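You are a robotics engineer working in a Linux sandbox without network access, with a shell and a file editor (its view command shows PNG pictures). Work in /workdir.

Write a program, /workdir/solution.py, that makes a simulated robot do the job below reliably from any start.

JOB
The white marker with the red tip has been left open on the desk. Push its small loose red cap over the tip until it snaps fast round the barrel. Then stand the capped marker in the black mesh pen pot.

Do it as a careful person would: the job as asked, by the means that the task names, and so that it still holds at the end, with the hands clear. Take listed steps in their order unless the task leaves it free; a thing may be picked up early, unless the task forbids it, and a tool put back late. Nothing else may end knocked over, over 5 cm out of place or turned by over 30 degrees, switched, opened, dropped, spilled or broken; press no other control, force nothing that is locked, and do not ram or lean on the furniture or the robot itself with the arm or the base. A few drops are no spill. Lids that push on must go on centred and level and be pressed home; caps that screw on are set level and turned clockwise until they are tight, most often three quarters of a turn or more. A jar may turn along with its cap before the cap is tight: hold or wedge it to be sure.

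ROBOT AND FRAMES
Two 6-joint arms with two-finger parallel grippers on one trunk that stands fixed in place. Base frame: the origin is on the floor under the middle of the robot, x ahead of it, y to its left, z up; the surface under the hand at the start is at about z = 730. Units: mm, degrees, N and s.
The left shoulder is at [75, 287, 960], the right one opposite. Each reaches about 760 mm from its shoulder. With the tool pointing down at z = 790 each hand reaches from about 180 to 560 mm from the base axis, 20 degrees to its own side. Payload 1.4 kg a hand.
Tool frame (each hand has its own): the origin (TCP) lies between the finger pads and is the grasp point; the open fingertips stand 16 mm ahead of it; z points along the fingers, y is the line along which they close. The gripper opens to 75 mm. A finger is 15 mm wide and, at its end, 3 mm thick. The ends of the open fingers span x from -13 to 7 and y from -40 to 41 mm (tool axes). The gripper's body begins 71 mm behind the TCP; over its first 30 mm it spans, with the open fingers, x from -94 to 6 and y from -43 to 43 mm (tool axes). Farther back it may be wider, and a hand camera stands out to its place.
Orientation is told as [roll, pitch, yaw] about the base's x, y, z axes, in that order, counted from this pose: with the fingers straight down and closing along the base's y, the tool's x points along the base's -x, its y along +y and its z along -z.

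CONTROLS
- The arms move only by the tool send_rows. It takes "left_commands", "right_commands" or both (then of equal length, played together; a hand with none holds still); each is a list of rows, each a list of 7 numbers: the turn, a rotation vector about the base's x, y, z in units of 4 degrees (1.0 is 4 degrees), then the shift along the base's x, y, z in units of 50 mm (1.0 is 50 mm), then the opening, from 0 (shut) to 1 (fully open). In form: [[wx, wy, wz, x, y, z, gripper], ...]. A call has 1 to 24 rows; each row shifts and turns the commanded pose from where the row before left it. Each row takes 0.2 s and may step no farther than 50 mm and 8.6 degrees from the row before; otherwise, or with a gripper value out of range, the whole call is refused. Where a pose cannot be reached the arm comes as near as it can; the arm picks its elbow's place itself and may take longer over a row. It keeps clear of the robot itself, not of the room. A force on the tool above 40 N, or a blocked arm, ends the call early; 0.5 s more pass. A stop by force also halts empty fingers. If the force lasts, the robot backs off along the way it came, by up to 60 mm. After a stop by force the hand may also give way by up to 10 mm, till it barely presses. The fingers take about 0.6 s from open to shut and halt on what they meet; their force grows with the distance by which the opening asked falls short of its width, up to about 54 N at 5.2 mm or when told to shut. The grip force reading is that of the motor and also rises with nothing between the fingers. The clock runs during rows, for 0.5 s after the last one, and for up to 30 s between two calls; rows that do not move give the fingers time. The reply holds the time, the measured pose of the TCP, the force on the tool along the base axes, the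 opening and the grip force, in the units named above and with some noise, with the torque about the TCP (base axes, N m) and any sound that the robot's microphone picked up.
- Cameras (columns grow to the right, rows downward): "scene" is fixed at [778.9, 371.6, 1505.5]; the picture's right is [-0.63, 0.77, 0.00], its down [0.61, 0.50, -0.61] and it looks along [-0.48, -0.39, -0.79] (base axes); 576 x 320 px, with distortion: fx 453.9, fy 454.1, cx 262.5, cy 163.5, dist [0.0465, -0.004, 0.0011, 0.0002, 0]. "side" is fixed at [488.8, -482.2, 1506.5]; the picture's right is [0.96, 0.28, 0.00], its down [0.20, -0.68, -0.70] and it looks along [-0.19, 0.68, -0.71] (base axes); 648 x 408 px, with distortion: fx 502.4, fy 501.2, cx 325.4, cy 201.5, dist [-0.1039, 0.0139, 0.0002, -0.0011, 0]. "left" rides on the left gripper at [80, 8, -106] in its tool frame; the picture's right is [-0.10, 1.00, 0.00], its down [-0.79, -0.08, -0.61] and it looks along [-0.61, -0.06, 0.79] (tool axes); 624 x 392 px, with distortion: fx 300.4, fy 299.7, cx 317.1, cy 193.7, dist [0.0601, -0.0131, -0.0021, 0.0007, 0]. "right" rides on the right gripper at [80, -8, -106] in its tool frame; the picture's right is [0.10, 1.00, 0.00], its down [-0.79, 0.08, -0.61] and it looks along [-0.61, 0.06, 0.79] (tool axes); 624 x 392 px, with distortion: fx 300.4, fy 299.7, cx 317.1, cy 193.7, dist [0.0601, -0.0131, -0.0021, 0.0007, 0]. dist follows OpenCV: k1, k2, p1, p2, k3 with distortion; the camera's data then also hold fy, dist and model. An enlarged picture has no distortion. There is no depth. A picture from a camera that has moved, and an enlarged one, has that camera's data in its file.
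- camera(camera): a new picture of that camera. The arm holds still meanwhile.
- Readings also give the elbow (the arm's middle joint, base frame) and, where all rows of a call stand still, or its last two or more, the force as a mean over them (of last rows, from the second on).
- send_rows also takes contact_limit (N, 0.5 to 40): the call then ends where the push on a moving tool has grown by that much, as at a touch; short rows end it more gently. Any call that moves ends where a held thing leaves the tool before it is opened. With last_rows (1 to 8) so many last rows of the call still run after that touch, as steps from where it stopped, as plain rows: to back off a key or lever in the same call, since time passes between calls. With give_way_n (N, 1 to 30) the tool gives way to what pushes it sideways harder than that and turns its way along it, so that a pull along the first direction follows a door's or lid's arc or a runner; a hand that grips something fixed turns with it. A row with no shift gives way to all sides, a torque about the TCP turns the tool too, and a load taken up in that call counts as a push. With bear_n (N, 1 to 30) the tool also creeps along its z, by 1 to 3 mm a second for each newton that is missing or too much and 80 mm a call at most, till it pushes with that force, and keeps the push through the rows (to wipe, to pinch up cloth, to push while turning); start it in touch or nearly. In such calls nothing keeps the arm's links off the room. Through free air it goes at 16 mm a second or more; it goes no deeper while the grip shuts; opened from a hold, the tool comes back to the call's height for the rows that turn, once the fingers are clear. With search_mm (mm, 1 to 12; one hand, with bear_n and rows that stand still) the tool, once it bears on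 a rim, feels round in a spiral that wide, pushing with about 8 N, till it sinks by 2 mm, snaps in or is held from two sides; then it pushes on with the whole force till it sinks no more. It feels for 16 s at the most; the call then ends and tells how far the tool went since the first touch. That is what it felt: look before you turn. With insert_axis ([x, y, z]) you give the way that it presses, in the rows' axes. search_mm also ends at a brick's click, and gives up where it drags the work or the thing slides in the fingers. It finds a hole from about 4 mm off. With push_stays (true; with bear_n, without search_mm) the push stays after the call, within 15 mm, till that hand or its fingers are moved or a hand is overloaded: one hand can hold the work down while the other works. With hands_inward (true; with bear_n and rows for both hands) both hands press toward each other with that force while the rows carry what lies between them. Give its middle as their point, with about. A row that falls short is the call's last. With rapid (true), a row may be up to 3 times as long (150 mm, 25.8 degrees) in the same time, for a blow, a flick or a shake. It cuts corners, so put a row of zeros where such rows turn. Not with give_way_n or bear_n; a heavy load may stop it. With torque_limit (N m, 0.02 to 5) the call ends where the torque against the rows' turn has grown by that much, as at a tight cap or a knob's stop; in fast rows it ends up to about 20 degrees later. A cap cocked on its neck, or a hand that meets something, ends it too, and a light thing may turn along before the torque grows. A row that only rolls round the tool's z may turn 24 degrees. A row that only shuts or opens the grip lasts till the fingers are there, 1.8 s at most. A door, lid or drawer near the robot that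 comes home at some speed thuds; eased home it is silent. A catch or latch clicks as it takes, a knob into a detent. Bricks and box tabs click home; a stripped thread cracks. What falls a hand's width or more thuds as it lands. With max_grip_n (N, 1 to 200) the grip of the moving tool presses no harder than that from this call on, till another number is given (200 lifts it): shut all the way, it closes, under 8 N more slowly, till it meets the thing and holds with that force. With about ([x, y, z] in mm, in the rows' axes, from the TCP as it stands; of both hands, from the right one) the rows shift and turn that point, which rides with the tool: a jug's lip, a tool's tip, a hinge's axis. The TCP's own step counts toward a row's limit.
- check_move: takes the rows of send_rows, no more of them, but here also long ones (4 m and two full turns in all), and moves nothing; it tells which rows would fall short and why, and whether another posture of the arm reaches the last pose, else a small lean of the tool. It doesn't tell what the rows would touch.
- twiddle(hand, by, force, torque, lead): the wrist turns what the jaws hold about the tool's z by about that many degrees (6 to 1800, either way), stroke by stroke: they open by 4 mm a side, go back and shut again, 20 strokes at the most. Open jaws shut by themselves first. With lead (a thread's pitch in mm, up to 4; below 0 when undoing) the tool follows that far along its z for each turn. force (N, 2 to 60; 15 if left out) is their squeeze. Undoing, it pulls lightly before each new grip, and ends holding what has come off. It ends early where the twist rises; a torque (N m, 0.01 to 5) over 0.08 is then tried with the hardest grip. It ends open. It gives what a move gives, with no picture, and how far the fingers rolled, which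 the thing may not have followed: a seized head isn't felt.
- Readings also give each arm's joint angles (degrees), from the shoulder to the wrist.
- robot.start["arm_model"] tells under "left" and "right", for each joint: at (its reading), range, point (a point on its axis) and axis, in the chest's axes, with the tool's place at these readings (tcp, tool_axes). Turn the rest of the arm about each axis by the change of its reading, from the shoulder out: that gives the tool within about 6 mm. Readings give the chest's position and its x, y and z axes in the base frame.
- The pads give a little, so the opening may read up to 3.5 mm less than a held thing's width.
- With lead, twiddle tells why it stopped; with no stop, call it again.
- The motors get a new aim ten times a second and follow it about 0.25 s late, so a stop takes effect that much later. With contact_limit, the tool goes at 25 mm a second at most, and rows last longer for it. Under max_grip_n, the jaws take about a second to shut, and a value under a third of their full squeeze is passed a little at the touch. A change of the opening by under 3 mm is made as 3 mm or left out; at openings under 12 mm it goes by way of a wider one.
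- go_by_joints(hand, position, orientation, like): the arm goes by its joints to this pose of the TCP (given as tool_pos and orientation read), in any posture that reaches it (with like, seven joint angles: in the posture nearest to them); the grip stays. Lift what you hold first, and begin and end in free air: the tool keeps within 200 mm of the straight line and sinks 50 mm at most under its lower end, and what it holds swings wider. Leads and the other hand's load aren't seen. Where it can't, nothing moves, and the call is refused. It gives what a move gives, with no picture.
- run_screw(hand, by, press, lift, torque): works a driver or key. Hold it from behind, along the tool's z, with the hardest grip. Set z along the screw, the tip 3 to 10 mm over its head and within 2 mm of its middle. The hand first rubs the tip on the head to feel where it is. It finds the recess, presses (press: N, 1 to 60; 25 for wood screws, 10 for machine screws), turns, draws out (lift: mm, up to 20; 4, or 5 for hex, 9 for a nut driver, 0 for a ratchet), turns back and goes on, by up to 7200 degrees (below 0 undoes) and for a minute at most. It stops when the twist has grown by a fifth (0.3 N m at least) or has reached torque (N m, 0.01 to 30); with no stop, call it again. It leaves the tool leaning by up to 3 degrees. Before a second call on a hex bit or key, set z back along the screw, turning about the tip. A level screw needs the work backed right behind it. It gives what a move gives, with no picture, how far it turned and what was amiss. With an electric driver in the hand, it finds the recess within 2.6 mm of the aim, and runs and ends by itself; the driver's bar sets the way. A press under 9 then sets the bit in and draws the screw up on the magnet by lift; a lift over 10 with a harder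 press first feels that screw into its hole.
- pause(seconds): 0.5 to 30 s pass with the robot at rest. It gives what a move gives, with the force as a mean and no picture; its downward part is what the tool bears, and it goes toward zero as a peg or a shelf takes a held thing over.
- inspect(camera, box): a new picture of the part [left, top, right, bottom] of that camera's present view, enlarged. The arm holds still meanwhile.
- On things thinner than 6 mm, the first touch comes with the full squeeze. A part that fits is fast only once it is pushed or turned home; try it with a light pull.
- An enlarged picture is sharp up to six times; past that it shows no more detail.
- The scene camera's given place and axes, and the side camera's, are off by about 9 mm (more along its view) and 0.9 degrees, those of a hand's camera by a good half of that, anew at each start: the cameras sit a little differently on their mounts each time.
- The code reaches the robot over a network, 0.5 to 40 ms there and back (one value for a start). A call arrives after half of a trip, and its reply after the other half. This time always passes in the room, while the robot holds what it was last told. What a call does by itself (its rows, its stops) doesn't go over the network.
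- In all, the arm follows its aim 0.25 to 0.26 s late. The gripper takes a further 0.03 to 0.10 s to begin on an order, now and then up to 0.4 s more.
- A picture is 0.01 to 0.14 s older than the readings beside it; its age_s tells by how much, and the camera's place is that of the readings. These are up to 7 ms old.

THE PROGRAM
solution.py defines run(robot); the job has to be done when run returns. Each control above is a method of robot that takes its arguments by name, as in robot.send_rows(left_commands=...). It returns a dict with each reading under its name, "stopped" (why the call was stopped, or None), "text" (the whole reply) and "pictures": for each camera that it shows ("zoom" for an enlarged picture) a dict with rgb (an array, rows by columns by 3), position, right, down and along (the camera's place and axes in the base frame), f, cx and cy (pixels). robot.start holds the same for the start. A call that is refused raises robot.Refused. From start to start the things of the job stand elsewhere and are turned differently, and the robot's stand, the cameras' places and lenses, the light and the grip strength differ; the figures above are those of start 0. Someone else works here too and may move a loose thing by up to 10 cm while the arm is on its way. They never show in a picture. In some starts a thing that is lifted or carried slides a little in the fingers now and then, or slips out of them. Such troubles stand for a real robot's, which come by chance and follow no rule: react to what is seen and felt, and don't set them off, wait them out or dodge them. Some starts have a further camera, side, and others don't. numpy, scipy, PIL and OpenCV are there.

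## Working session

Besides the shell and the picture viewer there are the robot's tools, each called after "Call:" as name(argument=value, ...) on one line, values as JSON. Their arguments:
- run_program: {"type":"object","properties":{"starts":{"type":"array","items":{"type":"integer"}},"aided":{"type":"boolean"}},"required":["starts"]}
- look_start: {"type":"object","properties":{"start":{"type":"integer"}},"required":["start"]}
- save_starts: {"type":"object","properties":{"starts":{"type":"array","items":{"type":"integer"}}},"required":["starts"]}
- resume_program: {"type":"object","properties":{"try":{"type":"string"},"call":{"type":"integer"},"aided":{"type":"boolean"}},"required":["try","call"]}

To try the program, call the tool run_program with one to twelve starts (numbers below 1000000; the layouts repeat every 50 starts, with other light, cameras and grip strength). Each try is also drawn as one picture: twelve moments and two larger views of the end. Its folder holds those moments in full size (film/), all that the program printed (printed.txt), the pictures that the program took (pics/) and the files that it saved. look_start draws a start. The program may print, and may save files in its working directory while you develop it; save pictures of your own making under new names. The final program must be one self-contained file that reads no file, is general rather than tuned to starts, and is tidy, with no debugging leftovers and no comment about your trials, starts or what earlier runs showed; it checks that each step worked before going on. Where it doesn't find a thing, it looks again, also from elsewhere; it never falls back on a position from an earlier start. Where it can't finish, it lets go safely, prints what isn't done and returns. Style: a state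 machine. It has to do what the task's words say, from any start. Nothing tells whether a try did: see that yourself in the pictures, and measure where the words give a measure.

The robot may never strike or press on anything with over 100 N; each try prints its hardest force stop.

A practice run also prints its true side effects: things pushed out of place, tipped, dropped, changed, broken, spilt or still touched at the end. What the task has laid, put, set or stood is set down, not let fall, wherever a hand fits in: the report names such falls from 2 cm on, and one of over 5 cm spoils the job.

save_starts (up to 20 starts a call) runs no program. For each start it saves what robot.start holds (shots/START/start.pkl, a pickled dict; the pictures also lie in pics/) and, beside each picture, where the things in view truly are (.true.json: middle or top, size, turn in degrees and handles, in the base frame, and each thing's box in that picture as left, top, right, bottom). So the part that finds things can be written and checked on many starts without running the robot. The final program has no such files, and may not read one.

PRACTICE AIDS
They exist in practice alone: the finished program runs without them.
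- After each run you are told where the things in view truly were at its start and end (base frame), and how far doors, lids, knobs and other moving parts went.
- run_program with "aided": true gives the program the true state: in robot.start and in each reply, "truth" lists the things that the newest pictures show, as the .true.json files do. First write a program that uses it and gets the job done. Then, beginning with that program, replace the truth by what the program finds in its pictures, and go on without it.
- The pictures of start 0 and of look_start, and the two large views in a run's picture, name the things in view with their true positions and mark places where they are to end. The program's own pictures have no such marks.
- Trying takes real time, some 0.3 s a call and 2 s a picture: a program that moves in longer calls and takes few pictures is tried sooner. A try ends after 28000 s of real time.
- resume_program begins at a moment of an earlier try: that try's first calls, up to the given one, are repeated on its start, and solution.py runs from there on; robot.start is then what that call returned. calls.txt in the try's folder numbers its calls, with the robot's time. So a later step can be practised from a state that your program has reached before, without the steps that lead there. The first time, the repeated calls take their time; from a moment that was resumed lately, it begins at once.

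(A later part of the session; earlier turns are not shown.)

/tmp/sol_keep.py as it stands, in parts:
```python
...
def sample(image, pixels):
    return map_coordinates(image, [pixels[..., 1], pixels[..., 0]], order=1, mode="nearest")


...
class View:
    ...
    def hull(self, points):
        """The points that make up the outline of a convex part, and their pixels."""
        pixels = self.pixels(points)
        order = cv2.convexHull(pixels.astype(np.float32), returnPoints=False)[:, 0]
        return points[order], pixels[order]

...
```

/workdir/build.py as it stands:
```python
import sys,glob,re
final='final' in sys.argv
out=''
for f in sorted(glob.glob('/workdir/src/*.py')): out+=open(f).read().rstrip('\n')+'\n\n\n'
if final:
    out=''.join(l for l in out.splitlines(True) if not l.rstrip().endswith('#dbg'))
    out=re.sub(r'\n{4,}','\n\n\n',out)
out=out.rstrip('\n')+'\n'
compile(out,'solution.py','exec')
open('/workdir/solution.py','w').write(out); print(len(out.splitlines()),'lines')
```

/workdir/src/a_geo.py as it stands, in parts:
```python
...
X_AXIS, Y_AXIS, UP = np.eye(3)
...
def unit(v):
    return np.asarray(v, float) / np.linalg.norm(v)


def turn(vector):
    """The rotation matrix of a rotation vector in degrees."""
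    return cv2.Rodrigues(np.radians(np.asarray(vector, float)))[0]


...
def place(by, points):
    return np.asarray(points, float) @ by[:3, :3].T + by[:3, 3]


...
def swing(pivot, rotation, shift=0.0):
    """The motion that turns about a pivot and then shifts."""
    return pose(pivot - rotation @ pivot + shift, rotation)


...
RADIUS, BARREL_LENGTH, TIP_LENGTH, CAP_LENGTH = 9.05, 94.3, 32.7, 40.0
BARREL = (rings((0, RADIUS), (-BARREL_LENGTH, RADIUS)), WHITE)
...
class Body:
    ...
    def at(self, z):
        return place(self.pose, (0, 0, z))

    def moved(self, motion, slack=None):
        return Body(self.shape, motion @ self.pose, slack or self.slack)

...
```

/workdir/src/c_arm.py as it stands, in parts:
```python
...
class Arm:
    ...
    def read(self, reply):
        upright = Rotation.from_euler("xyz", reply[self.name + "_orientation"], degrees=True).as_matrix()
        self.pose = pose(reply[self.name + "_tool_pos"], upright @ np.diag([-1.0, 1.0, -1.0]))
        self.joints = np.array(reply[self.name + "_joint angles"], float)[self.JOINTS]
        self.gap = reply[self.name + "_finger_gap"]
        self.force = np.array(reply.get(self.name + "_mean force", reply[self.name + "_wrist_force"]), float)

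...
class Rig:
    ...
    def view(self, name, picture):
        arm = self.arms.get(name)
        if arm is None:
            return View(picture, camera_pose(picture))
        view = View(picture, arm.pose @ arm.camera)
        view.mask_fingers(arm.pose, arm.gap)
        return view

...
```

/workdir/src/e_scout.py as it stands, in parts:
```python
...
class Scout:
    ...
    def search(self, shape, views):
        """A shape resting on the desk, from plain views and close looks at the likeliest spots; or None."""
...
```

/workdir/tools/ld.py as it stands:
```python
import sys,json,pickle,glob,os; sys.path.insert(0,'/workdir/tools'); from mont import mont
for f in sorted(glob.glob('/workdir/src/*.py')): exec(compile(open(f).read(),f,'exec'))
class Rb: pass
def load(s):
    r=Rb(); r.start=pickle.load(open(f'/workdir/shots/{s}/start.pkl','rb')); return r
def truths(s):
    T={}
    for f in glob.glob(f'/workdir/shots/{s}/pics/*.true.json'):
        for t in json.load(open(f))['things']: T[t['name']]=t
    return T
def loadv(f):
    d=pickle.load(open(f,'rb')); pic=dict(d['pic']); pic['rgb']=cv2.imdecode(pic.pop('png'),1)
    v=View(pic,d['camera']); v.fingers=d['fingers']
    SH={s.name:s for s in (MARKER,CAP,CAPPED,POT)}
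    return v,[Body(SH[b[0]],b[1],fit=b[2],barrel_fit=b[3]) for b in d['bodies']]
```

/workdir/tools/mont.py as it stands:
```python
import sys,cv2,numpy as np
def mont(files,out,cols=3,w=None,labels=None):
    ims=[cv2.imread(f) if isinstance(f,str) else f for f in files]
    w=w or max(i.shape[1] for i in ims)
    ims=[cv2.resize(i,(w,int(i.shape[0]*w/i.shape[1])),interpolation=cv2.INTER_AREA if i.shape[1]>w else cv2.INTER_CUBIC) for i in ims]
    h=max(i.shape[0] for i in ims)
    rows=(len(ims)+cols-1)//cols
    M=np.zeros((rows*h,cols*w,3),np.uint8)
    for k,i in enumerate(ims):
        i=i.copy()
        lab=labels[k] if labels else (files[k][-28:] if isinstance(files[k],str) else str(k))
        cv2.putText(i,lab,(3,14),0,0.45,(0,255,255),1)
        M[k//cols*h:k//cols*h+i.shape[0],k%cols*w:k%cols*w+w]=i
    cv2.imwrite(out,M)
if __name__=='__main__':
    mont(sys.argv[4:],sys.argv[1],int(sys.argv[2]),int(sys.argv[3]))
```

View /workdir/viz/m.png

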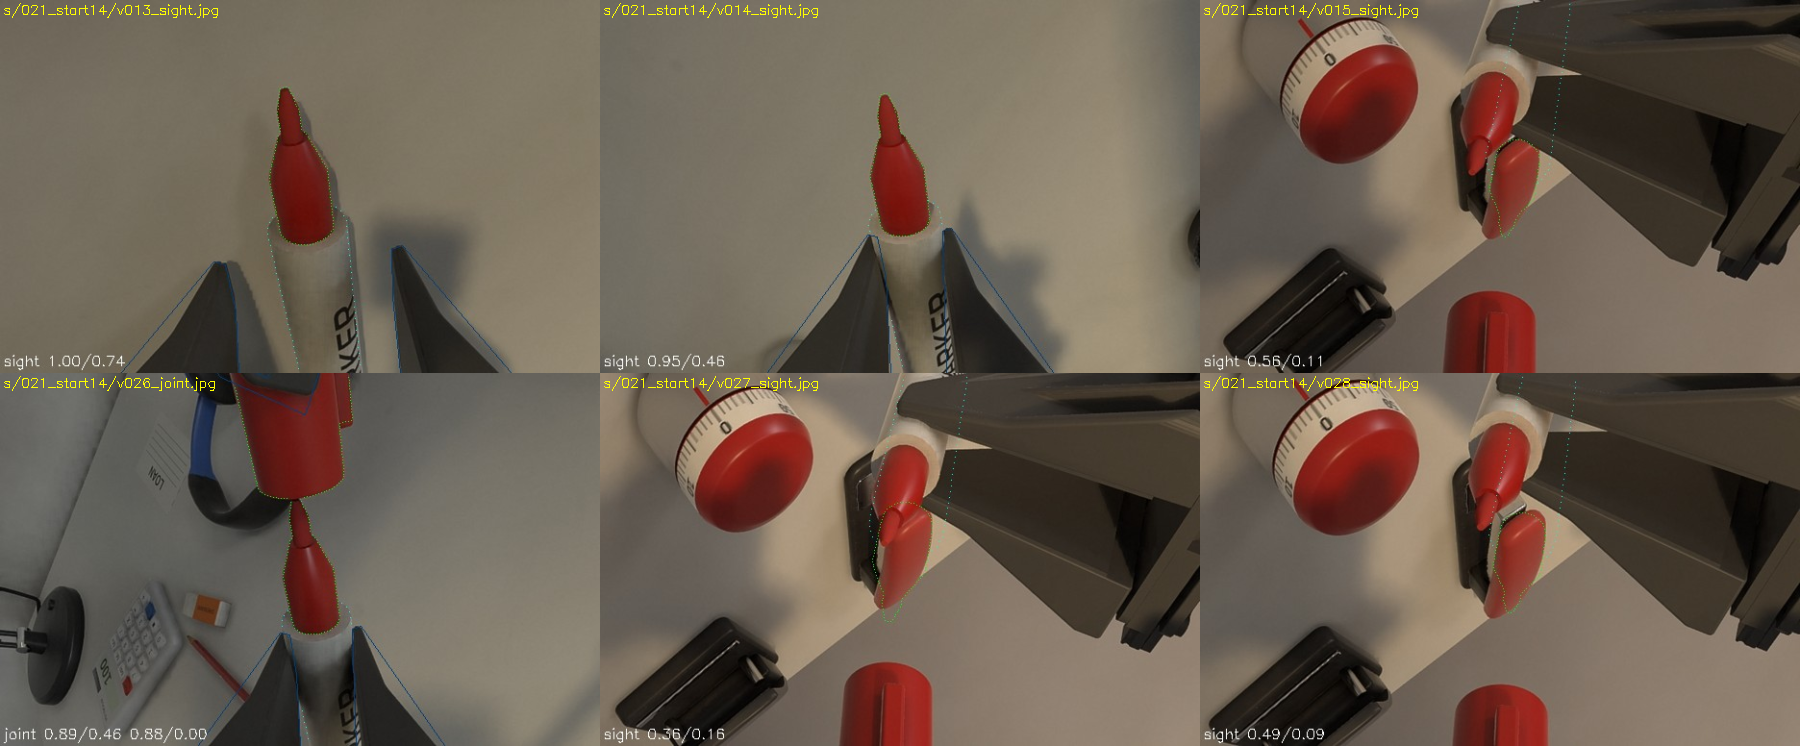

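```bash
cd /workdir && tail -32 runs/021_start10/log.txt | cut -c1-200; tail -14 runs/021_start10/calls.txt | cut -c1-260; cat runs/021_start10/printed.txt; for d in runs/01[5-9]* runs/02*; do awk -v d=$(basename $d) '/^gap/{g=1;next} g&&/^sight/{print d, $0; g=0} /^SETBACK/{g=0}' $d/log.txt; done | python3 -c "
import sys,re
for l in sys.stdin:
    m=re.search(r'sight (\D+) ([\d.]+) ([\d.]+) moved \[(.*?)\] ([\d.]+)',l)
    v=[float(x) for x in m.group(4).split()]
    if float(m.group(2))<0.8 or max(map(abs,v))>2.5 or float(m.group(5))>4: print(l.strip()[:150])
"
```

```text
meeting 0.49 [423. -97. 900.] (array([-0.68, -0.18,  0.71]), array([28., 63., 55., 49., 31., 70.]), array([ 39.,  -2., 140., -10., 125.,  64.]), 51)
sight marker 0.2 0.0 moved [ 3.8 19.8 16.7] 10.1 in tool [30.6 23.9 88.7] [-0.17  0.02 -0.99]
SETBACK the tip was not seen in front of the cap
== recover 192.6
== choose 197.7
== line_up 197.7
meeting 0.49 [423. -97. 900.] (array([-0.68, -0.18,  0.71]), array([28., 63., 55., 49., 31., 70.]), array([ 39.,  -2., 140., -10., 125.,  64.]), 51)
MISSES [9.5, 6.6] [28.  62.6 54.5 49.2 30.7 69.9] [-10.3   2.9   0.8]
sight marker 0.26 0.02 moved [-6.3 20.7 19.8] 14.4 in tool [34.9 21.7 78.5] [-0.11  0.08 -0.99]
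SETBACK the tip was not seen in front of the cap
== recover 205.0
== choose 210.1
== line_up 210.1
meeting 0.49 [423. -97. 900.] (array([-0.68, -0.18,  0.71]), array([28., 63., 55., 49., 31., 70.]), array([ 39.,  -2., 140., -10., 125.,  64.]), 51)
sight marker 0.35 0.01 moved [-7.2 20.9 19.7] 15.0 in tool [33.4 22.  77.1] [-0.1   0.11 -0.99]
SETBACK the tip was not seen in front of the cap
== recover 216.1
== choose 221.2
== line_up 221.2
meeting 0.49 [423. -97. 900.] (array([-0.68, -0.18,  0.71]), array([28., 63., 55., 49., 31., 70.]), array([ 39.,  -2., 140., -10., 125.,  64.]), 51)
MISSES [11.6, 9.5] [27.9 62.1 54.8 48.7 30.7 70. ] [-5.9  1.7  1.6]
SETBACK something holds the left hand up
== recover 225.7
== choose 227.1
== line_up 227.1
meeting 0.49 [423. -97. 900.] (array([-0.68, -0.18,  0.71]), array([28., 63., 55., 49., 31., 70.]), array([ 39.,  -2., 140., -10., 125.,  64.]), 51)
MISSES [8.6, 8.2] [28.  62.3 54.8 48.6 30.7 70. ] [ 5.8 -2.5  0.6]
sight marker 0.23 0.12 moved [24.3 17.3 11.5] 4.7 in tool [ 26.8  27.  109.4] [-0.26  0.03 -0.97]
SETBACK the tip was not seen in front of the cap
== recover 233.4
== give_up 233.4
laid [3.6 0.5 0.2] [-3.1 -0.5  2.7]
189 236.6 s send_rows
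190 237.6 s send_rows
191 238.5 s send_rows
192 243.8 s send_rows
193 246.6 s send_rows
194 249.1 s send_rows
195 249.8 s send_rows
196 251.1 s send_rows
197 252.7 s send_rows
198 255.0 s send_rows
199 255.9 s send_rows
200 257.1 s send_rows
201 261.0 s send_rows
202 263.6 s send_rows
A hand could not be cleared: the left arm fell short of its aim
Not done: the cap is not on the marker, and the marker does not stand in the pot (the tip was not seen in front of the cap).
016_start1 sight cap 0.36 0.0 moved [-0.2  0.5 -9.3] 1.7 in tool [12.8 -0.  35.5] [-0.37  0.   -0.93]
016_start1 sight capped marker 1.0 0.84 moved [1.8 0.3 2.6] 2.8 in tool [25.2  0.3 18.3] [-0.94 -0.   -0.34]
017_start2 sight cap 0.76 0.0 moved [-0.1  0.5  0.7] 0.5 in tool [ 9.9  0.  27. ] [-0.34  0.   -0.94]
017_start2 sight capped marker 0.96 0.88 moved [ 5.5  8.4 -1. ] 0.8 in tool [24.7  1.   6.7] [-1.    0.    0.02]
017_start7 sight cap 0.55 0.0 moved [ 1.3 -5.1  5.7] 0.7 in tool [13.2 -0.4 20.7] [-0.35  0.   -0.94]
018_start11 sight cap 0.79 0.0 moved [-0.   0.7 -1.2] 2.0 in tool [12.1  0.1 33.5] [-0.38  0.   -0.93]
018_start11 sight capped marker 0.79 0.96 moved [-0.9 -1.4  2.2] 1.9 in tool [25.5  0.1 10.9] [-1.   -0.01  0.03]
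018_start12 sight cap 0.76 0.0 moved [-0.1  0.1  0.2] 0.9 in tool [ 8.7 -0.  27.3] [-0.35  0.01 -0.94]
018_start4 sight cap 0.78 0.0 moved [ 0.   0.1 -0.6] 0.4 in tool [10.7  0.1 31.4] [-0.35 -0.   -0.94]
018_start6 sight marker 0.96 0.38 moved [0.8 0.2 2.8] 1.3 in tool [15.6  0.1  6.1] [ 0.98  0.   -0.2 ]
021_start10 sight marker 0.34 0.0 moved [ 5.9 -0.6  0.4] 1.1 in tool [10.1 -0.1  9.3] [ 1.    0.02 -0.  ]
021_start14 sight cap 0.77 0.0 moved [ 0.1  1.  -0.7] 0.7 in tool [11.1  0.  32.8] [-0.35 -0.   -0.94]
021_start14 sight capped marker 0.97 0.96 moved [-0.2  0.5  3.1] 1.9 in tool [25.2  0.7  6.9] [-1.   -0.01  0.03]
021_start15 sight cap 0.71 0.0 moved [-0.1 -1.4 -0. ] 1.1 in tool [11.7 -0.1 26.4] [-0.36  0.01 -0.93]
021_start19 sight cap 0.72 0.0 moved [-0.1  1.1 -0.7] 2.0 in tool [ 8.3  0.  29. ] [-0.38 -0.   -0.93]
021_start19 sight marker 0.89 0.54 moved [ 0.8 -0.1  2.7] 0.6 in tool [16.5  0.3  7.9] [ 1.    0.01 -0.  ]
021_start19 sight capped marker 1.0 0.52 moved [-0.7 -0.7  2.6] 1.7 in tool [24.6 -0.3 13.3] [-0.99  0.01 -0.15]awk: fatal: cannot open file `runs/015_start1/log.txt' for reading: No such file or directory
awk: fatal: cannot open file `runs/015_start2/log.txt' for reading: No such file or directory
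awk: fatal: cannot open file `runs/015_start3/log.txt' for reading: No such file or directory
awk: fatal: cannot open file `runs/015_start4/log.txt' for reading: No such file or directory
awk: fatal: cannot open file `runs/015_start5/log.txt' for reading: No such file or directory
awk: fatal: cannot open file `runs/015_start6/log.txt' for reading: No such file or directory
awk: fatal: cannot open file `runs/019_start4/log.txt' for reading: No such file or directory
awk: fatal: cannot open file `runs/020_start10/log.txt' for reading: No such file or directory
awk: fatal: cannot open file `runs/020_start6/log.txt' for reading: No such file or directory
```

```bash
cd /workdir && cat > solution.py <<'EOF'
def run(robot):
    print(robot.start["text"])
EOF
ls runs/021_start10/film
```

```text
00_0s.png
01_18s.png
02_35s.png
03_54s.png
04_73s.png
05_93s.png
06_117s.png
07_142s.png
08_169s.png
09_198s.png
10_231s.png
11_264s.png
```

Call:
resume_program(try="021_start10", call=202)

```text
start 10: the program ran to its end; ended at 264 s after 0 calls; force stops 0; side effects: work marker is still touched; work marker does not stay where it was left; picture: runs/022_start10/film.png
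truly, at the start (base frame, mm): marker middle [366.0, -21.0, 739.0], turned -90.0 degrees; pen pot middle [458.0, 180.0, 779.0], turned -88.0 degrees; ink pad lid middle [360.0, 240.0, 742.0], turned to -0.0 degrees (shut 0.0, open 170.0); ink pad middle [364.0, 240.0, 735.0], turned -90.0 degrees; marker cap middle [450.0, -182.0, 750.0], turned -90.0 degrees; dial middle [550.0, -120.0, 778.0], turned to 0.0 degrees (shut 0.0, open 355.0); headphones middle [400.0, -420.0, 767.0], turned -70.0 degrees; kitchen timer middle [550.0, -120.0, 747.0], turned -90.0 degrees; pencil middle [580.0, -300.0, 734.0], turned -80.0 degrees; desk bell middle [340.0, 460.0, 761.0], turned -90.0 degrees; eraser middle [560.0, -380.0, 736.0], turned -65.0 degrees
truly, at the end (base frame, mm): marker middle [360.0, -24.0, 763.0], turned -114.0 degrees; pen pot middle [458.0, 180.0, 779.0], turned -88.0 degrees; marker cap middle [450.0, -182.0, 750.0], turned -91.0 degrees; dial middle [550.0, -120.0, 778.0], turned to 0.0 degrees (shut 0.0, open 355.0); kitchen timer middle [550.0, -120.0, 747.0], turned -90.0 degrees; pencil middle [580.0, -300.0, 734.0], turned -80.0 degrees; eraser middle [560.0, -380.0, 736.0], turned -65.0 degrees; headphones middle [400.0, -420.0, 767.0], turned -70.0 degrees; ink pad lid middle [360.0, 240.0, 742.0], turned to -0.0 degrees (shut 0.0, open 170.0); ink pad middle [364.0, 240.0, 735.0], turned -90.0 degrees; hole punch lever middle [780.0, -241.0, 788.0], turned to -0.0 degrees (shut 0.0, open 16.0); calculator middle [670.0, -450.0, 740.0], turned -98.0 degrees; stapler arm middle [761.0, -60.0, 771.0], turned to -0.0 degrees (shut 0.0, open 9.0); hole punch middle [790.0, -240.0, 749.0], turned -85.0 degrees; stapler middle [760.0, -60.0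, 746.0], turned -10.0 degrees; loan card middle [500.0, -600.0, 730.0], turned -90.0 degrees
truly, parts that move: ink pad lid turns from 0 (shut) to 170 (open) degrees: -0 at the start, -0 to -0 on the way, -0 at the end; dial turns from 0 (shut) to 355 (open) degrees: 0 at the start, 0 to 0 on the way, 0 at the end; hole punch lever turns from 0 (shut) to 16 (open) degrees: -0 at the start, -0 to -0 on the way, -0 at the end; stapler arm turns from 0 (shut) to 9 (open) degrees: -0 at the start, -0 to -0 on the way, -0 at the end
t: 263.6
left_tool_pos: [345.0, -25.4, 786.9]
left_orientation: [-0.4, 2.8, -8.2]
left_wrist_force: [-0.8, 1.8, 6.4]
left_torque: [0.06, -0.19, -0.04]
left_finger_gap: 16.9
left_finger_force: 60.2
left_joint angles: [44.6, 55.6, 0.0, 67.8, 58.7, 88.0, 36.3]
left_elbow: [229.1, 132.8, 1109.1]
right_tool_pos: [458.2, -222.3, 865.8]
right_orientation: [-3.4, -24.6, 89.7]
right_wrist_force: [4.2, 1.5, 0.0]
right_torque: [-0.02, -0.01, -0.01]
right_finger_gap: 40.0
right_finger_force: 0.0
right_joint angles: [7.2, 28.1, 0.0, 95.2, 49.6, 66.2, -80.3]
right_elbow: [203.0, -282.0, 1193.1]
left joints allow a turn about the tool's z of: [160.0, -80.0]
chest position: [-0.3, 0.1, 960.1]
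chest axes: [[1.0, 0.0, 0.0001], [0.0, 1.0, 0.0], [-0.0001, 0.0, 1.0]]
```

```bash
cd /workdir && python3 build.py; for d in 016_start1 017_start7 021_start15 021_start19; do echo $d; grep -n -m1 -A1 '^gap' runs/$d/log.txt | cut -c1-150;  ls runs/$d | grep jpg | head -12 | tr '\n' ' '; done; grep -B3 -A2 'moved \[ 5.5  8.4' runs/017_start2/log.txt | cut -c1-170
```

```text
1522 lines
016_start1
15:gap 16.9 54.8 miss [-0.  -0.4 -1.4] 0.2 F [ 0.14  0.41 -0.29]
16-sight cap 0.36 0.0 moved [-0.2  0.5 -9.3] 1.7 in tool [12.8 -0.  35.5] [-0.37  0.   -0.93]
v001_search.jpg v002_search.jpg v003_pot.jpg v004_sight.jpg v005_sight.jpg v006_sight.jpg v007_sight.jpg v008_sight.jpg v009_sight.jpg v010_sight.jpg v011_sight.jpg v012_search.jpg 017_start7
14:gap 17.3 54.1 miss [1.5 0.8 0.9] 0.4 F [ 1.28 -0.11  1.23]
15-sight cap 0.55 0.0 moved [ 1.3 -5.1  5.7] 0.7 in tool [13.2 -0.4 20.7] [-0.35  0.   -0.94]
v001_search.jpg v002_search.jpg v003_pot.jpg v004_sight.jpg v005_sight.jpg v006_sight.jpg v007_sight.jpg v008_sight.jpg v009_sight.jpg v010_sight.jpg v011_sight.jpg v012_search.jpg 021_start15
14:gap 17.0 50.4 miss [ 0.8 -1.2 -0. ] 0.4 F [-0.63  0.4   1.43]
15-sight cap 0.71 0.0 moved [-0.1 -1.4 -0. ] 1.1 in tool [11.7 -0.1 26.4] [-0.36  0.01 -0.93]
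v001_search.jpg v002_search.jpg v003_pot.jpg v004_sight.jpg v005_sight.jpg v006_sight.jpg v007_sight.jpg v008_sight.jpg v009_sight.jpg v010_sight.jpg v011_sight.jpg v012_sight.jpg 021_start19
15:gap 17.2 58.6 miss [-0.2  0.3  0. ] 0.4 F [-2.51 -0.52  1.53]
16-sight cap 0.72 0.0 moved [-0.1  1.1 -0.7] 2.0 in tool [ 8.3  0.  29. ] [-0.38 -0.   -0.93]
v001_search.jpg v002_search.jpg v003_pot.jpg v004_sight.jpg v005_sight.jpg v006_sight.jpg v007_sight.jpg v008_sight.jpg v009_sight.jpg v010_sight.jpg v011_sight.jpg v012_search.jpg sight capped marker 0.96 0.12 moved [ 1.3 -0.4 -0.2] 0.4 in tool [22.3 -3.6 10. ] [-1.   -0.   -0.01]
sight capped marker 0.97 0.12 moved [ 0.5  0.4 -0.6] 0.4 in tool [22.2 -2.7 10.5] [-1.    0.   -0.01]
gap 19.2 50.4 miss [-1.6 -2.5  0. ] 8.3 F [-4.44  1.71  4.34]
sight capped marker 0.96 0.88 moved [ 5.5  8.4 -1. ] 0.8 in tool [24.7  1.   6.7] [-1.    0.    0.02]
== choose 131.6
== carry_to_pot 131.6
```

```bash
cd /workdir && python3 tools/mont.py viz/m.png 4 480 runs/016_start1/v00{7,8}_sight.jpg runs/017_start7/v00{7,8}_sight.jpg runs/021_start15/v00{7,8}_sight.jpg runs/021_start19/v00{8,9}_sight.jpg; grep -B8 -A2 'moved \[ 5.5  8.4' runs/017_start2/log.txt | cut -c1-170
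```

```text
grip 0.92 (array([-0.64, -0.76, -0.  ]), 0)
sight capped marker 1.0 0.06 moved [ -3.4  -0.  -11.1] 3.0 in tool [ 22.6  -2.2 144.9] [-1.    0.05 -0.05]
sight capped marker 0.98 0.13 moved [ 2.6 -2.7  2.2] 1.6 in tool [30.9 -1.8 74.4] [-1.   -0.02  0.03]
sight capped marker 0.98 0.12 moved [ 3.2 -0.6  2.4] 1.4 in tool [22.8 -2.6 26.2] [-1.    0.    0.02]
sight capped marker 0.88 0.3 moved [ 1.  -0.7  1.8] 1.3 in tool [22.3 -4.   9.4] [-1.    0.01  0.01]
sight capped marker 0.96 0.12 moved [ 1.3 -0.4 -0.2] 0.4 in tool [22.3 -3.6 10. ] [-1.   -0.   -0.01]
sight capped marker 0.97 0.12 moved [ 0.5  0.4 -0.6] 0.4 in tool [22.2 -2.7 10.5] [-1.    0.   -0.01]
gap 19.2 50.4 miss [-1.6 -2.5  0. ] 8.3 F [-4.44  1.71  4.34]
sight capped marker 0.96 0.88 moved [ 5.5  8.4 -1. ] 0.8 in tool [24.7  1.   6.7] [-1.    0.    0.02]
== choose 131.6
== carry_to_pot 131.6
```

View /workdir/viz/m.png

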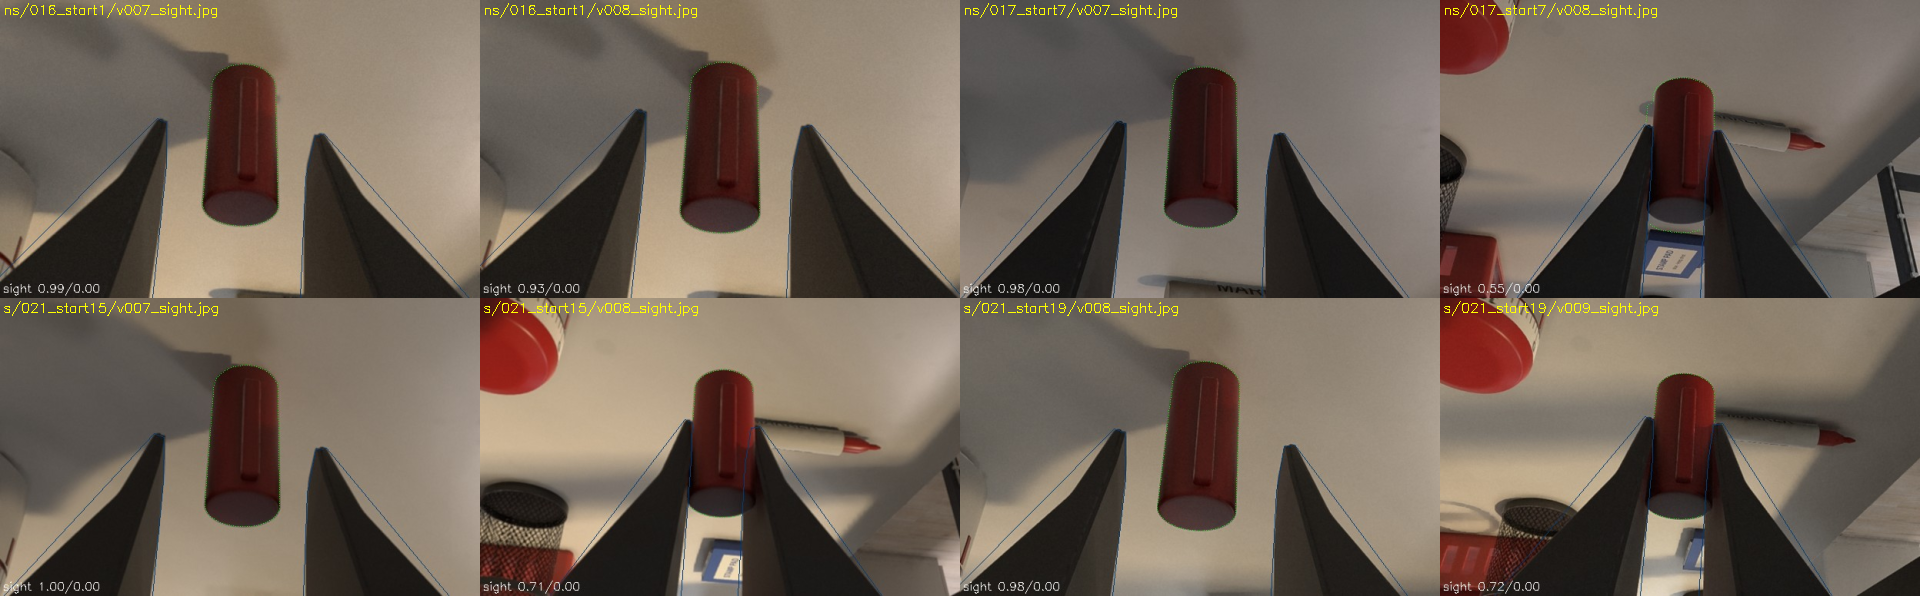

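```bash
cd /workdir && grep -H -E '^(over|TRUE)' runs/021*/log.txt | sed 's/runs.021_//; s/.log.txt//' | cut -c1-200; python3 tools/mont.py viz/m.png 3 624 $(for s in 13 14 15 16 17 18; do ls runs/021_start$s/v*_over.jpg | head -1; done)
```

```text
start13:over 0.69 [-5.7  9.5  0. ] rival 0.47
start13:TRUE [('marker', [631.0, 52.0, 911.0], 2), ('pen pot', [640.0, 47.0, 779.0], 0), ('marker cap', [632.0, 49.0, 962.0], 2)]
start13:over 0.63 [-0.3  0.5  0. ] rival 0.47
start13:TRUE [('marker', [635.0, 44.0, 908.0], 3), ('pen pot', [640.0, 47.0, 779.0], 0), ('marker cap', [637.0, 40.0, 960.0], 3)]
start13:TRUE [('marker', [637.0, 42.0, 798.0], 2), ('pen pot', [640.0, 47.0, 779.0], 0), ('marker cap', [638.0, 39.0, 849.0], 2)]
start14:over 0.87 [-0.1  0.1  0. ] rival 0.5
start14:TRUE [('marker', [468.0, 177.0, 910.0], 9), ('pen pot', [465.0, 176.0, 779.0], 0), ('marker cap', [478.0, 178.0, 961.0], 9)]
start14:TRUE [('marker', [470.0, 175.0, 798.0], 8), ('pen pot', [465.0, 176.0, 779.0], 0), ('marker cap', [478.0, 177.0, 849.0], 8)]
start15:over 0.53 [ 23.  -25.9  -0. ] rival 0.53
start15:TRUE [('marker', [608.0, 176.0, 908.0], 13), ('pen pot', [594.0, 191.0, 779.0], 0), ('marker cap', [620.0, 172.0, 957.0], 13)]
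start15:TRUE [('marker', [607.0, 176.0, 798.0], 13), ('pen pot', [594.0, 191.0, 779.0], 0), ('marker cap', [619.0, 172.0, 847.0], 13)]
start16:over 0.73 [ 0.9 -0.6 -0. ] rival 0.52
start16:TRUE [('marker', [559.0, 171.0, 915.0], 1), ('pen pot', [562.0, 169.0, 779.0], 0), ('marker cap', [559.0, 170.0, 967.0], 1)]
start16:TRUE [('marker', [563.0, 169.0, 798.0], 2), ('pen pot', [562.0, 169.0, 779.0], 0), ('marker cap', [563.0, 169.0, 849.0], 2)]
start17:over 0.5 [-3.3  0.8  0. ] rival 0.47
start17:TRUE [('marker', [463.0, 103.0, 907.0], 2), ('pen pot', [467.0, 107.0, 779.0], 0), ('marker cap', [463.0, 100.0, 958.0], 2)]
start17:TRUE [('marker', [469.0, 102.0, 798.0], 2), ('pen pot', [467.0, 107.0, 779.0], 0), ('marker cap', [469.0, 99.0, 849.0], 2)]
start18:over 0.8 [ 3.3 -1.8 -0. ] rival 0.54
start18:TRUE [('marker', [625.0, 32.0, 912.0], 7), ('pen pot', [622.0, 42.0, 779.0], 0), ('marker cap', [631.0, 27.0, 963.0], 7)]
start18:TRUE [('marker', [622.0, 35.0, 798.0], 7), ('pen pot', [622.0, 42.0, 779.0], 0), ('marker cap', [627.0, 32.0, 849.0], 6)]
start19:over 0.8 [-15.6  12.7   0. ] rival 0.41
start19:TRUE [('marker', [501.0, 301.0, 917.0], 5), ('pen pot', [516.0, 284.0, 779.0], 0), ('marker cap', [498.0, 303.0, 968.0], 5)]
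start19:over 0.86 [-0.9  0.7  0. ] rival 0.54
start19:TRUE [('marker', [515.0, 291.0, 916.0], 4), ('pen pot', [516.0, 284.0, 779.0], 0), ('marker cap', [513.0, 292.0, 967.0], 4)]
start19:TRUE [('marker', [514.0, 292.0, 798.0], 4), ('pen pot', [516.0, 284.0, 779.0], 0), ('marker cap', [512.0, 293.0, 849.0], 4)]
```

View /workdir/viz/m.png

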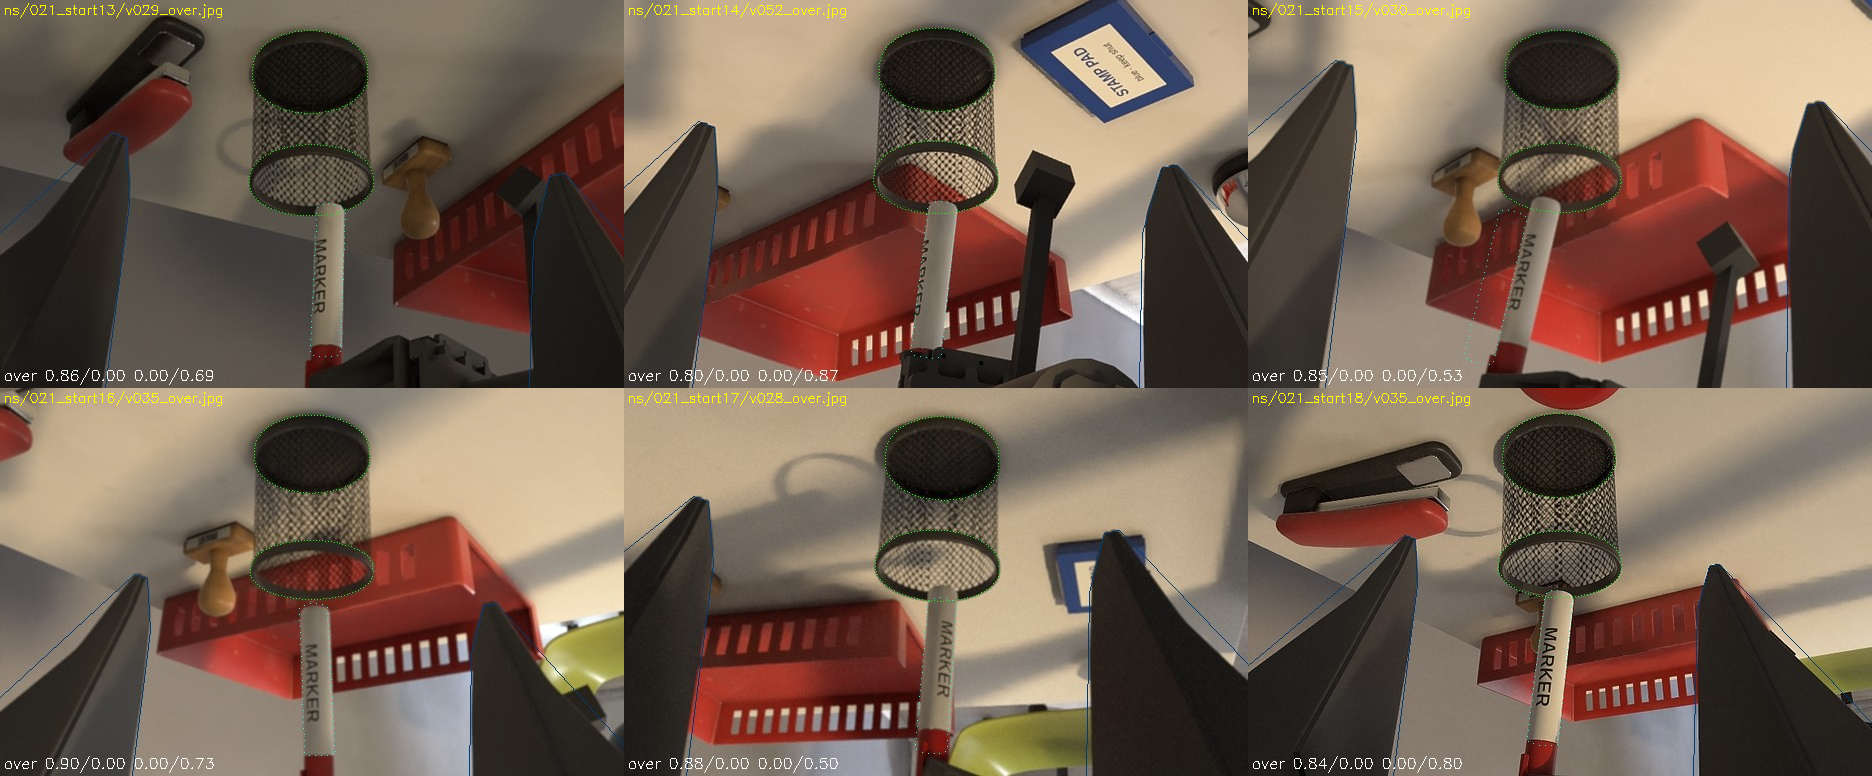

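```bash
cd /workdir && sed -i 's/SH={s.name:s for s in (MARKER,CAP,CAPPED,POT)}/SH={s.name:s for s in (MARKER,CAP,CAPPED,POT)}; SH["barrel"]=CAPPED/' tools/ld.py && cat > tools/t15.py <<'EOF'
exec(open('/workdir/tools/ld.py').read())
def barrel_match(view, marker):
    side = unit(np.cross(marker.axis, marker.centre - view.eye))
    spine = np.linspace(marker.at(-82), marker.at(-12), 24)
    pixels = view.pixels(spine[:, None] + np.outer(RADIUS * np.array([-1, -1, 1, 1]) + [-1.5, 1.5, -1.5, 1.5], side))
    rgb = np.log(np.stack([sample(view.rgb[..., c], pixels) for c in range(3)], -1) + 20)
    inner = rgb[:, 1:3]
    steps = np.linalg.norm(rgb[:, ::3] - inner, axis=2)
    uneven = np.linalg.norm(inner - np.median(inner, 0), axis=2)
    red = sample(view.redness, pixels[:, 1:3]) > 0.25
    good = np.clip(steps / 0.2, 0, 1) * np.clip(1.3 - uneven / 0.3, 0, 1) * ~red
    return math.sqrt(good.mean(0).prod())
ims=[]
for f in sorted(glob.glob('/workdir/runs/*/v*_over.pkl')):
    v,bs=loadv(f)
    if len(bs)<2: continue
    m=bs[1]; ray,end=unit(m.centre-v.eye),m.at(-BARREL_LENGTH); side=unit(np.cross(UP,ray))
    t=time.time()
    R={(s,tl):barrel_match(v,m.moved(swing(end,turn(ray*tl),side*s))) for s in np.arange(-40,41,1.0) for tl in np.arange(-9,10,1.5)}
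    b=max(R,key=R.get); mid=lambda k:k[0]+0.8*k[1]*np.sign(np.cross(ray,m.axis)@side)
    rv=max((k for k in R if abs(mid(k)-mid(b))>6),key=R.get)
    print(f[-30:],b,round(R[b],2),'rival',rv,round(R[rv],2),round(time.time()-t,2))
    im=np.ascontiguousarray(v.raw[...,::-1]).copy()
    for k,c in((rv,(255,0,255)),(b,(0,255,0))):
        cv2.polylines(im,[np.rint(v.hull(place(swing(end,turn(ray*k[1]),side*k[0])@m.pose,BARREL[0]))[1]).astype(np.int32)],True,c,1)
    ims.append(im[130:,170:450])
while len(ims)%6: ims.append(ims[0]*0)
cv2.imwrite('/workdir/viz/m.png',np.vstack([np.hstack(ims[i:i+6]) for i in range(0,len(ims),6)]))
EOF
python3 tools/t15.py
```

```text
/runs/014_start0/v027_over.pkl (2.0, 1.5) 0.95 rival (0.0, -9.0) 0.04 0.22
/runs/014_start0/v028_over.pkl (1.0, 0.0) 0.95 rival (-40.0, -9.0) 0.0 0.2
/runs/014_start0/v029_over.pkl (22.0, 0.0) 0.9 rival (17.0, 1.5) 0.17 0.2
/runs/014_start0/v030_over.pkl (20.0, -1.5) 0.55 rival (-24.0, -1.5) 0.35 0.2
/runs/014_start0/v031_over.pkl (11.0, -9.0) 0.44 rival (-4.0, -1.5) 0.41 0.2
/runs/016_start1/v032_over.pkl (1.0, 1.5) 0.9 rival (-10.0, 0.0) 0.84 0.21
/runs/016_start1/v033_over.pkl (1.0, 1.5) 0.9 rival (-8.0, 1.5) 0.77 0.2
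/runs/017_start2/v031_over.pkl (-9.0, -4.5) 0.89 rival (2.0, -7.5) 0.46 0.2
/runs/017_start2/v034_over.pkl (-9.0, -3.0) 0.84 rival (-26.0, -1.5) 0.33 0.2
/runs/017_start2/v037_over.pkl (-3.0, -1.5) 0.88 rival (-22.0, -1.5) 0.33 0.2
/runs/017_start2/v040_over.pkl (-1.0, 0.0) 0.61 rival (13.0, 9.0) 0.34 0.23
/runs/017_start2/v041_over.pkl (-1.0, 0.0) 0.67 rival (13.0, 9.0) 0.32 0.22
/runs/017_start3/v037_over.pkl (-1.0, 0.0) 0.79 rival (-18.0, -1.5) 0.27 0.22
/runs/017_start3/v038_over.pkl (-1.0, 0.0) 0.79 rival (15.0, -1.5) 0.35 0.22
/runs/017_start4/v035_over.pkl (3.0, 0.0) 0.78 rival (31.0, -6.0) 0.7 0.22
/runs/017_start4/v039_over.pkl (6.0, 3.0) 0.92 rival (27.0, 3.0) 0.33 0.22
/runs/017_start4/v054_over.pkl (11.0, 6.0) 0.74 rival (13.0, 0.0) 0.24 0.23
/runs/017_start4/v063_over.pkl (2.0, 1.5) 0.88 rival (20.0, 0.0) 0.5 0.22
/runs/017_start4/v064_over.pkl (1.0, 0.0) 0.94 rival (-11.0, 1.5) 0.5 0.22
/runs/017_start4/v065_over.pkl (1.0, 0.0) 0.96 rival (-10.0, 1.5) 0.52 0.22
/runs/017_start5/v033_over.pkl (-9.0, -6.0) 1.0 rival (12.0, -3.0) 0.64 0.22
/runs/017_start5/v036_over.pkl (-10.0, -3.0) 0.79 rival (-18.0, 1.5) 0.29 0.22
/runs/017_start5/v051_over.pkl (-1.0, 0.0) 0.76 rival (19.0, 0.0) 0.47 0.22
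/runs/017_start5/v052_over.pkl (-1.0, 0.0) 0.8 rival (16.0, -3.0) 0.41 0.22
/runs/017_start7/v040_over.pkl (-1.0, -1.5) 0.98 rival (-11.0, 1.5) 0.54 0.23
/runs/017_start7/v041_over.pkl (0.0, 0.0) 0.98 rival (-14.0, 0.0) 0.5 0.22
/runs/017_start8/v029_over.pkl (40.0, -6.0) 0.71 rival (24.0, -7.5) 0.64 0.22
/runs/017_start8/v032_over.pkl (-1.0, -1.5) 0.78 rival (10.0, 1.5) 0.34 0.22
/runs/017_start8/v033_over.pkl (-1.0, 0.0) 0.81 rival (19.0, 0.0) 0.37 0.23
/runs/017_start9/v043_over.pkl (1.0, 0.0) 0.89 rival (-10.0, -6.0) 0.29 0.22
/runs/017_start9/v044_over.pkl (2.0, 1.5) 0.82 rival (-12.0, -7.5) 0.27 0.22
runs/021_start13/v029_over.pkl (-1.0, 0.0) 0.88 rival (20.0, 1.5) 0.4 0.22
runs/021_start13/v030_over.pkl (-1.0, 0.0) 0.82 rival (18.0, -1.5) 0.37 0.23
runs/021_start14/v052_over.pkl (1.0, 1.5) 0.81 rival (-40.0, -9.0) 0.0 0.22
runs/021_start15/v030_over.pkl (18.0, 0.0) 0.95 rival (-40.0, 9.0) 0.06 0.22
runs/021_start16/v035_over.pkl (2.0, 1.5) 1.0 rival (16.0, 0.0) 0.43 0.22
runs/021_start17/v028_over.pkl (1.0, 0.0) 0.88 rival (16.0, 0.0) 0.29 0.21
runs/021_start18/v035_over.pkl (1.0, 1.5) 1.0 rival (-15.0, 1.5) 0.28 0.22
runs/021_start19/v036_over.pkl (0.0, 0.0) 1.0 rival (-40.0, -9.0) 0.0 0.22
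runs/021_start19/v037_over.pkl (0.0, 0.0) 1.0 rival (-40.0, -9.0) 0.0 0.21
```

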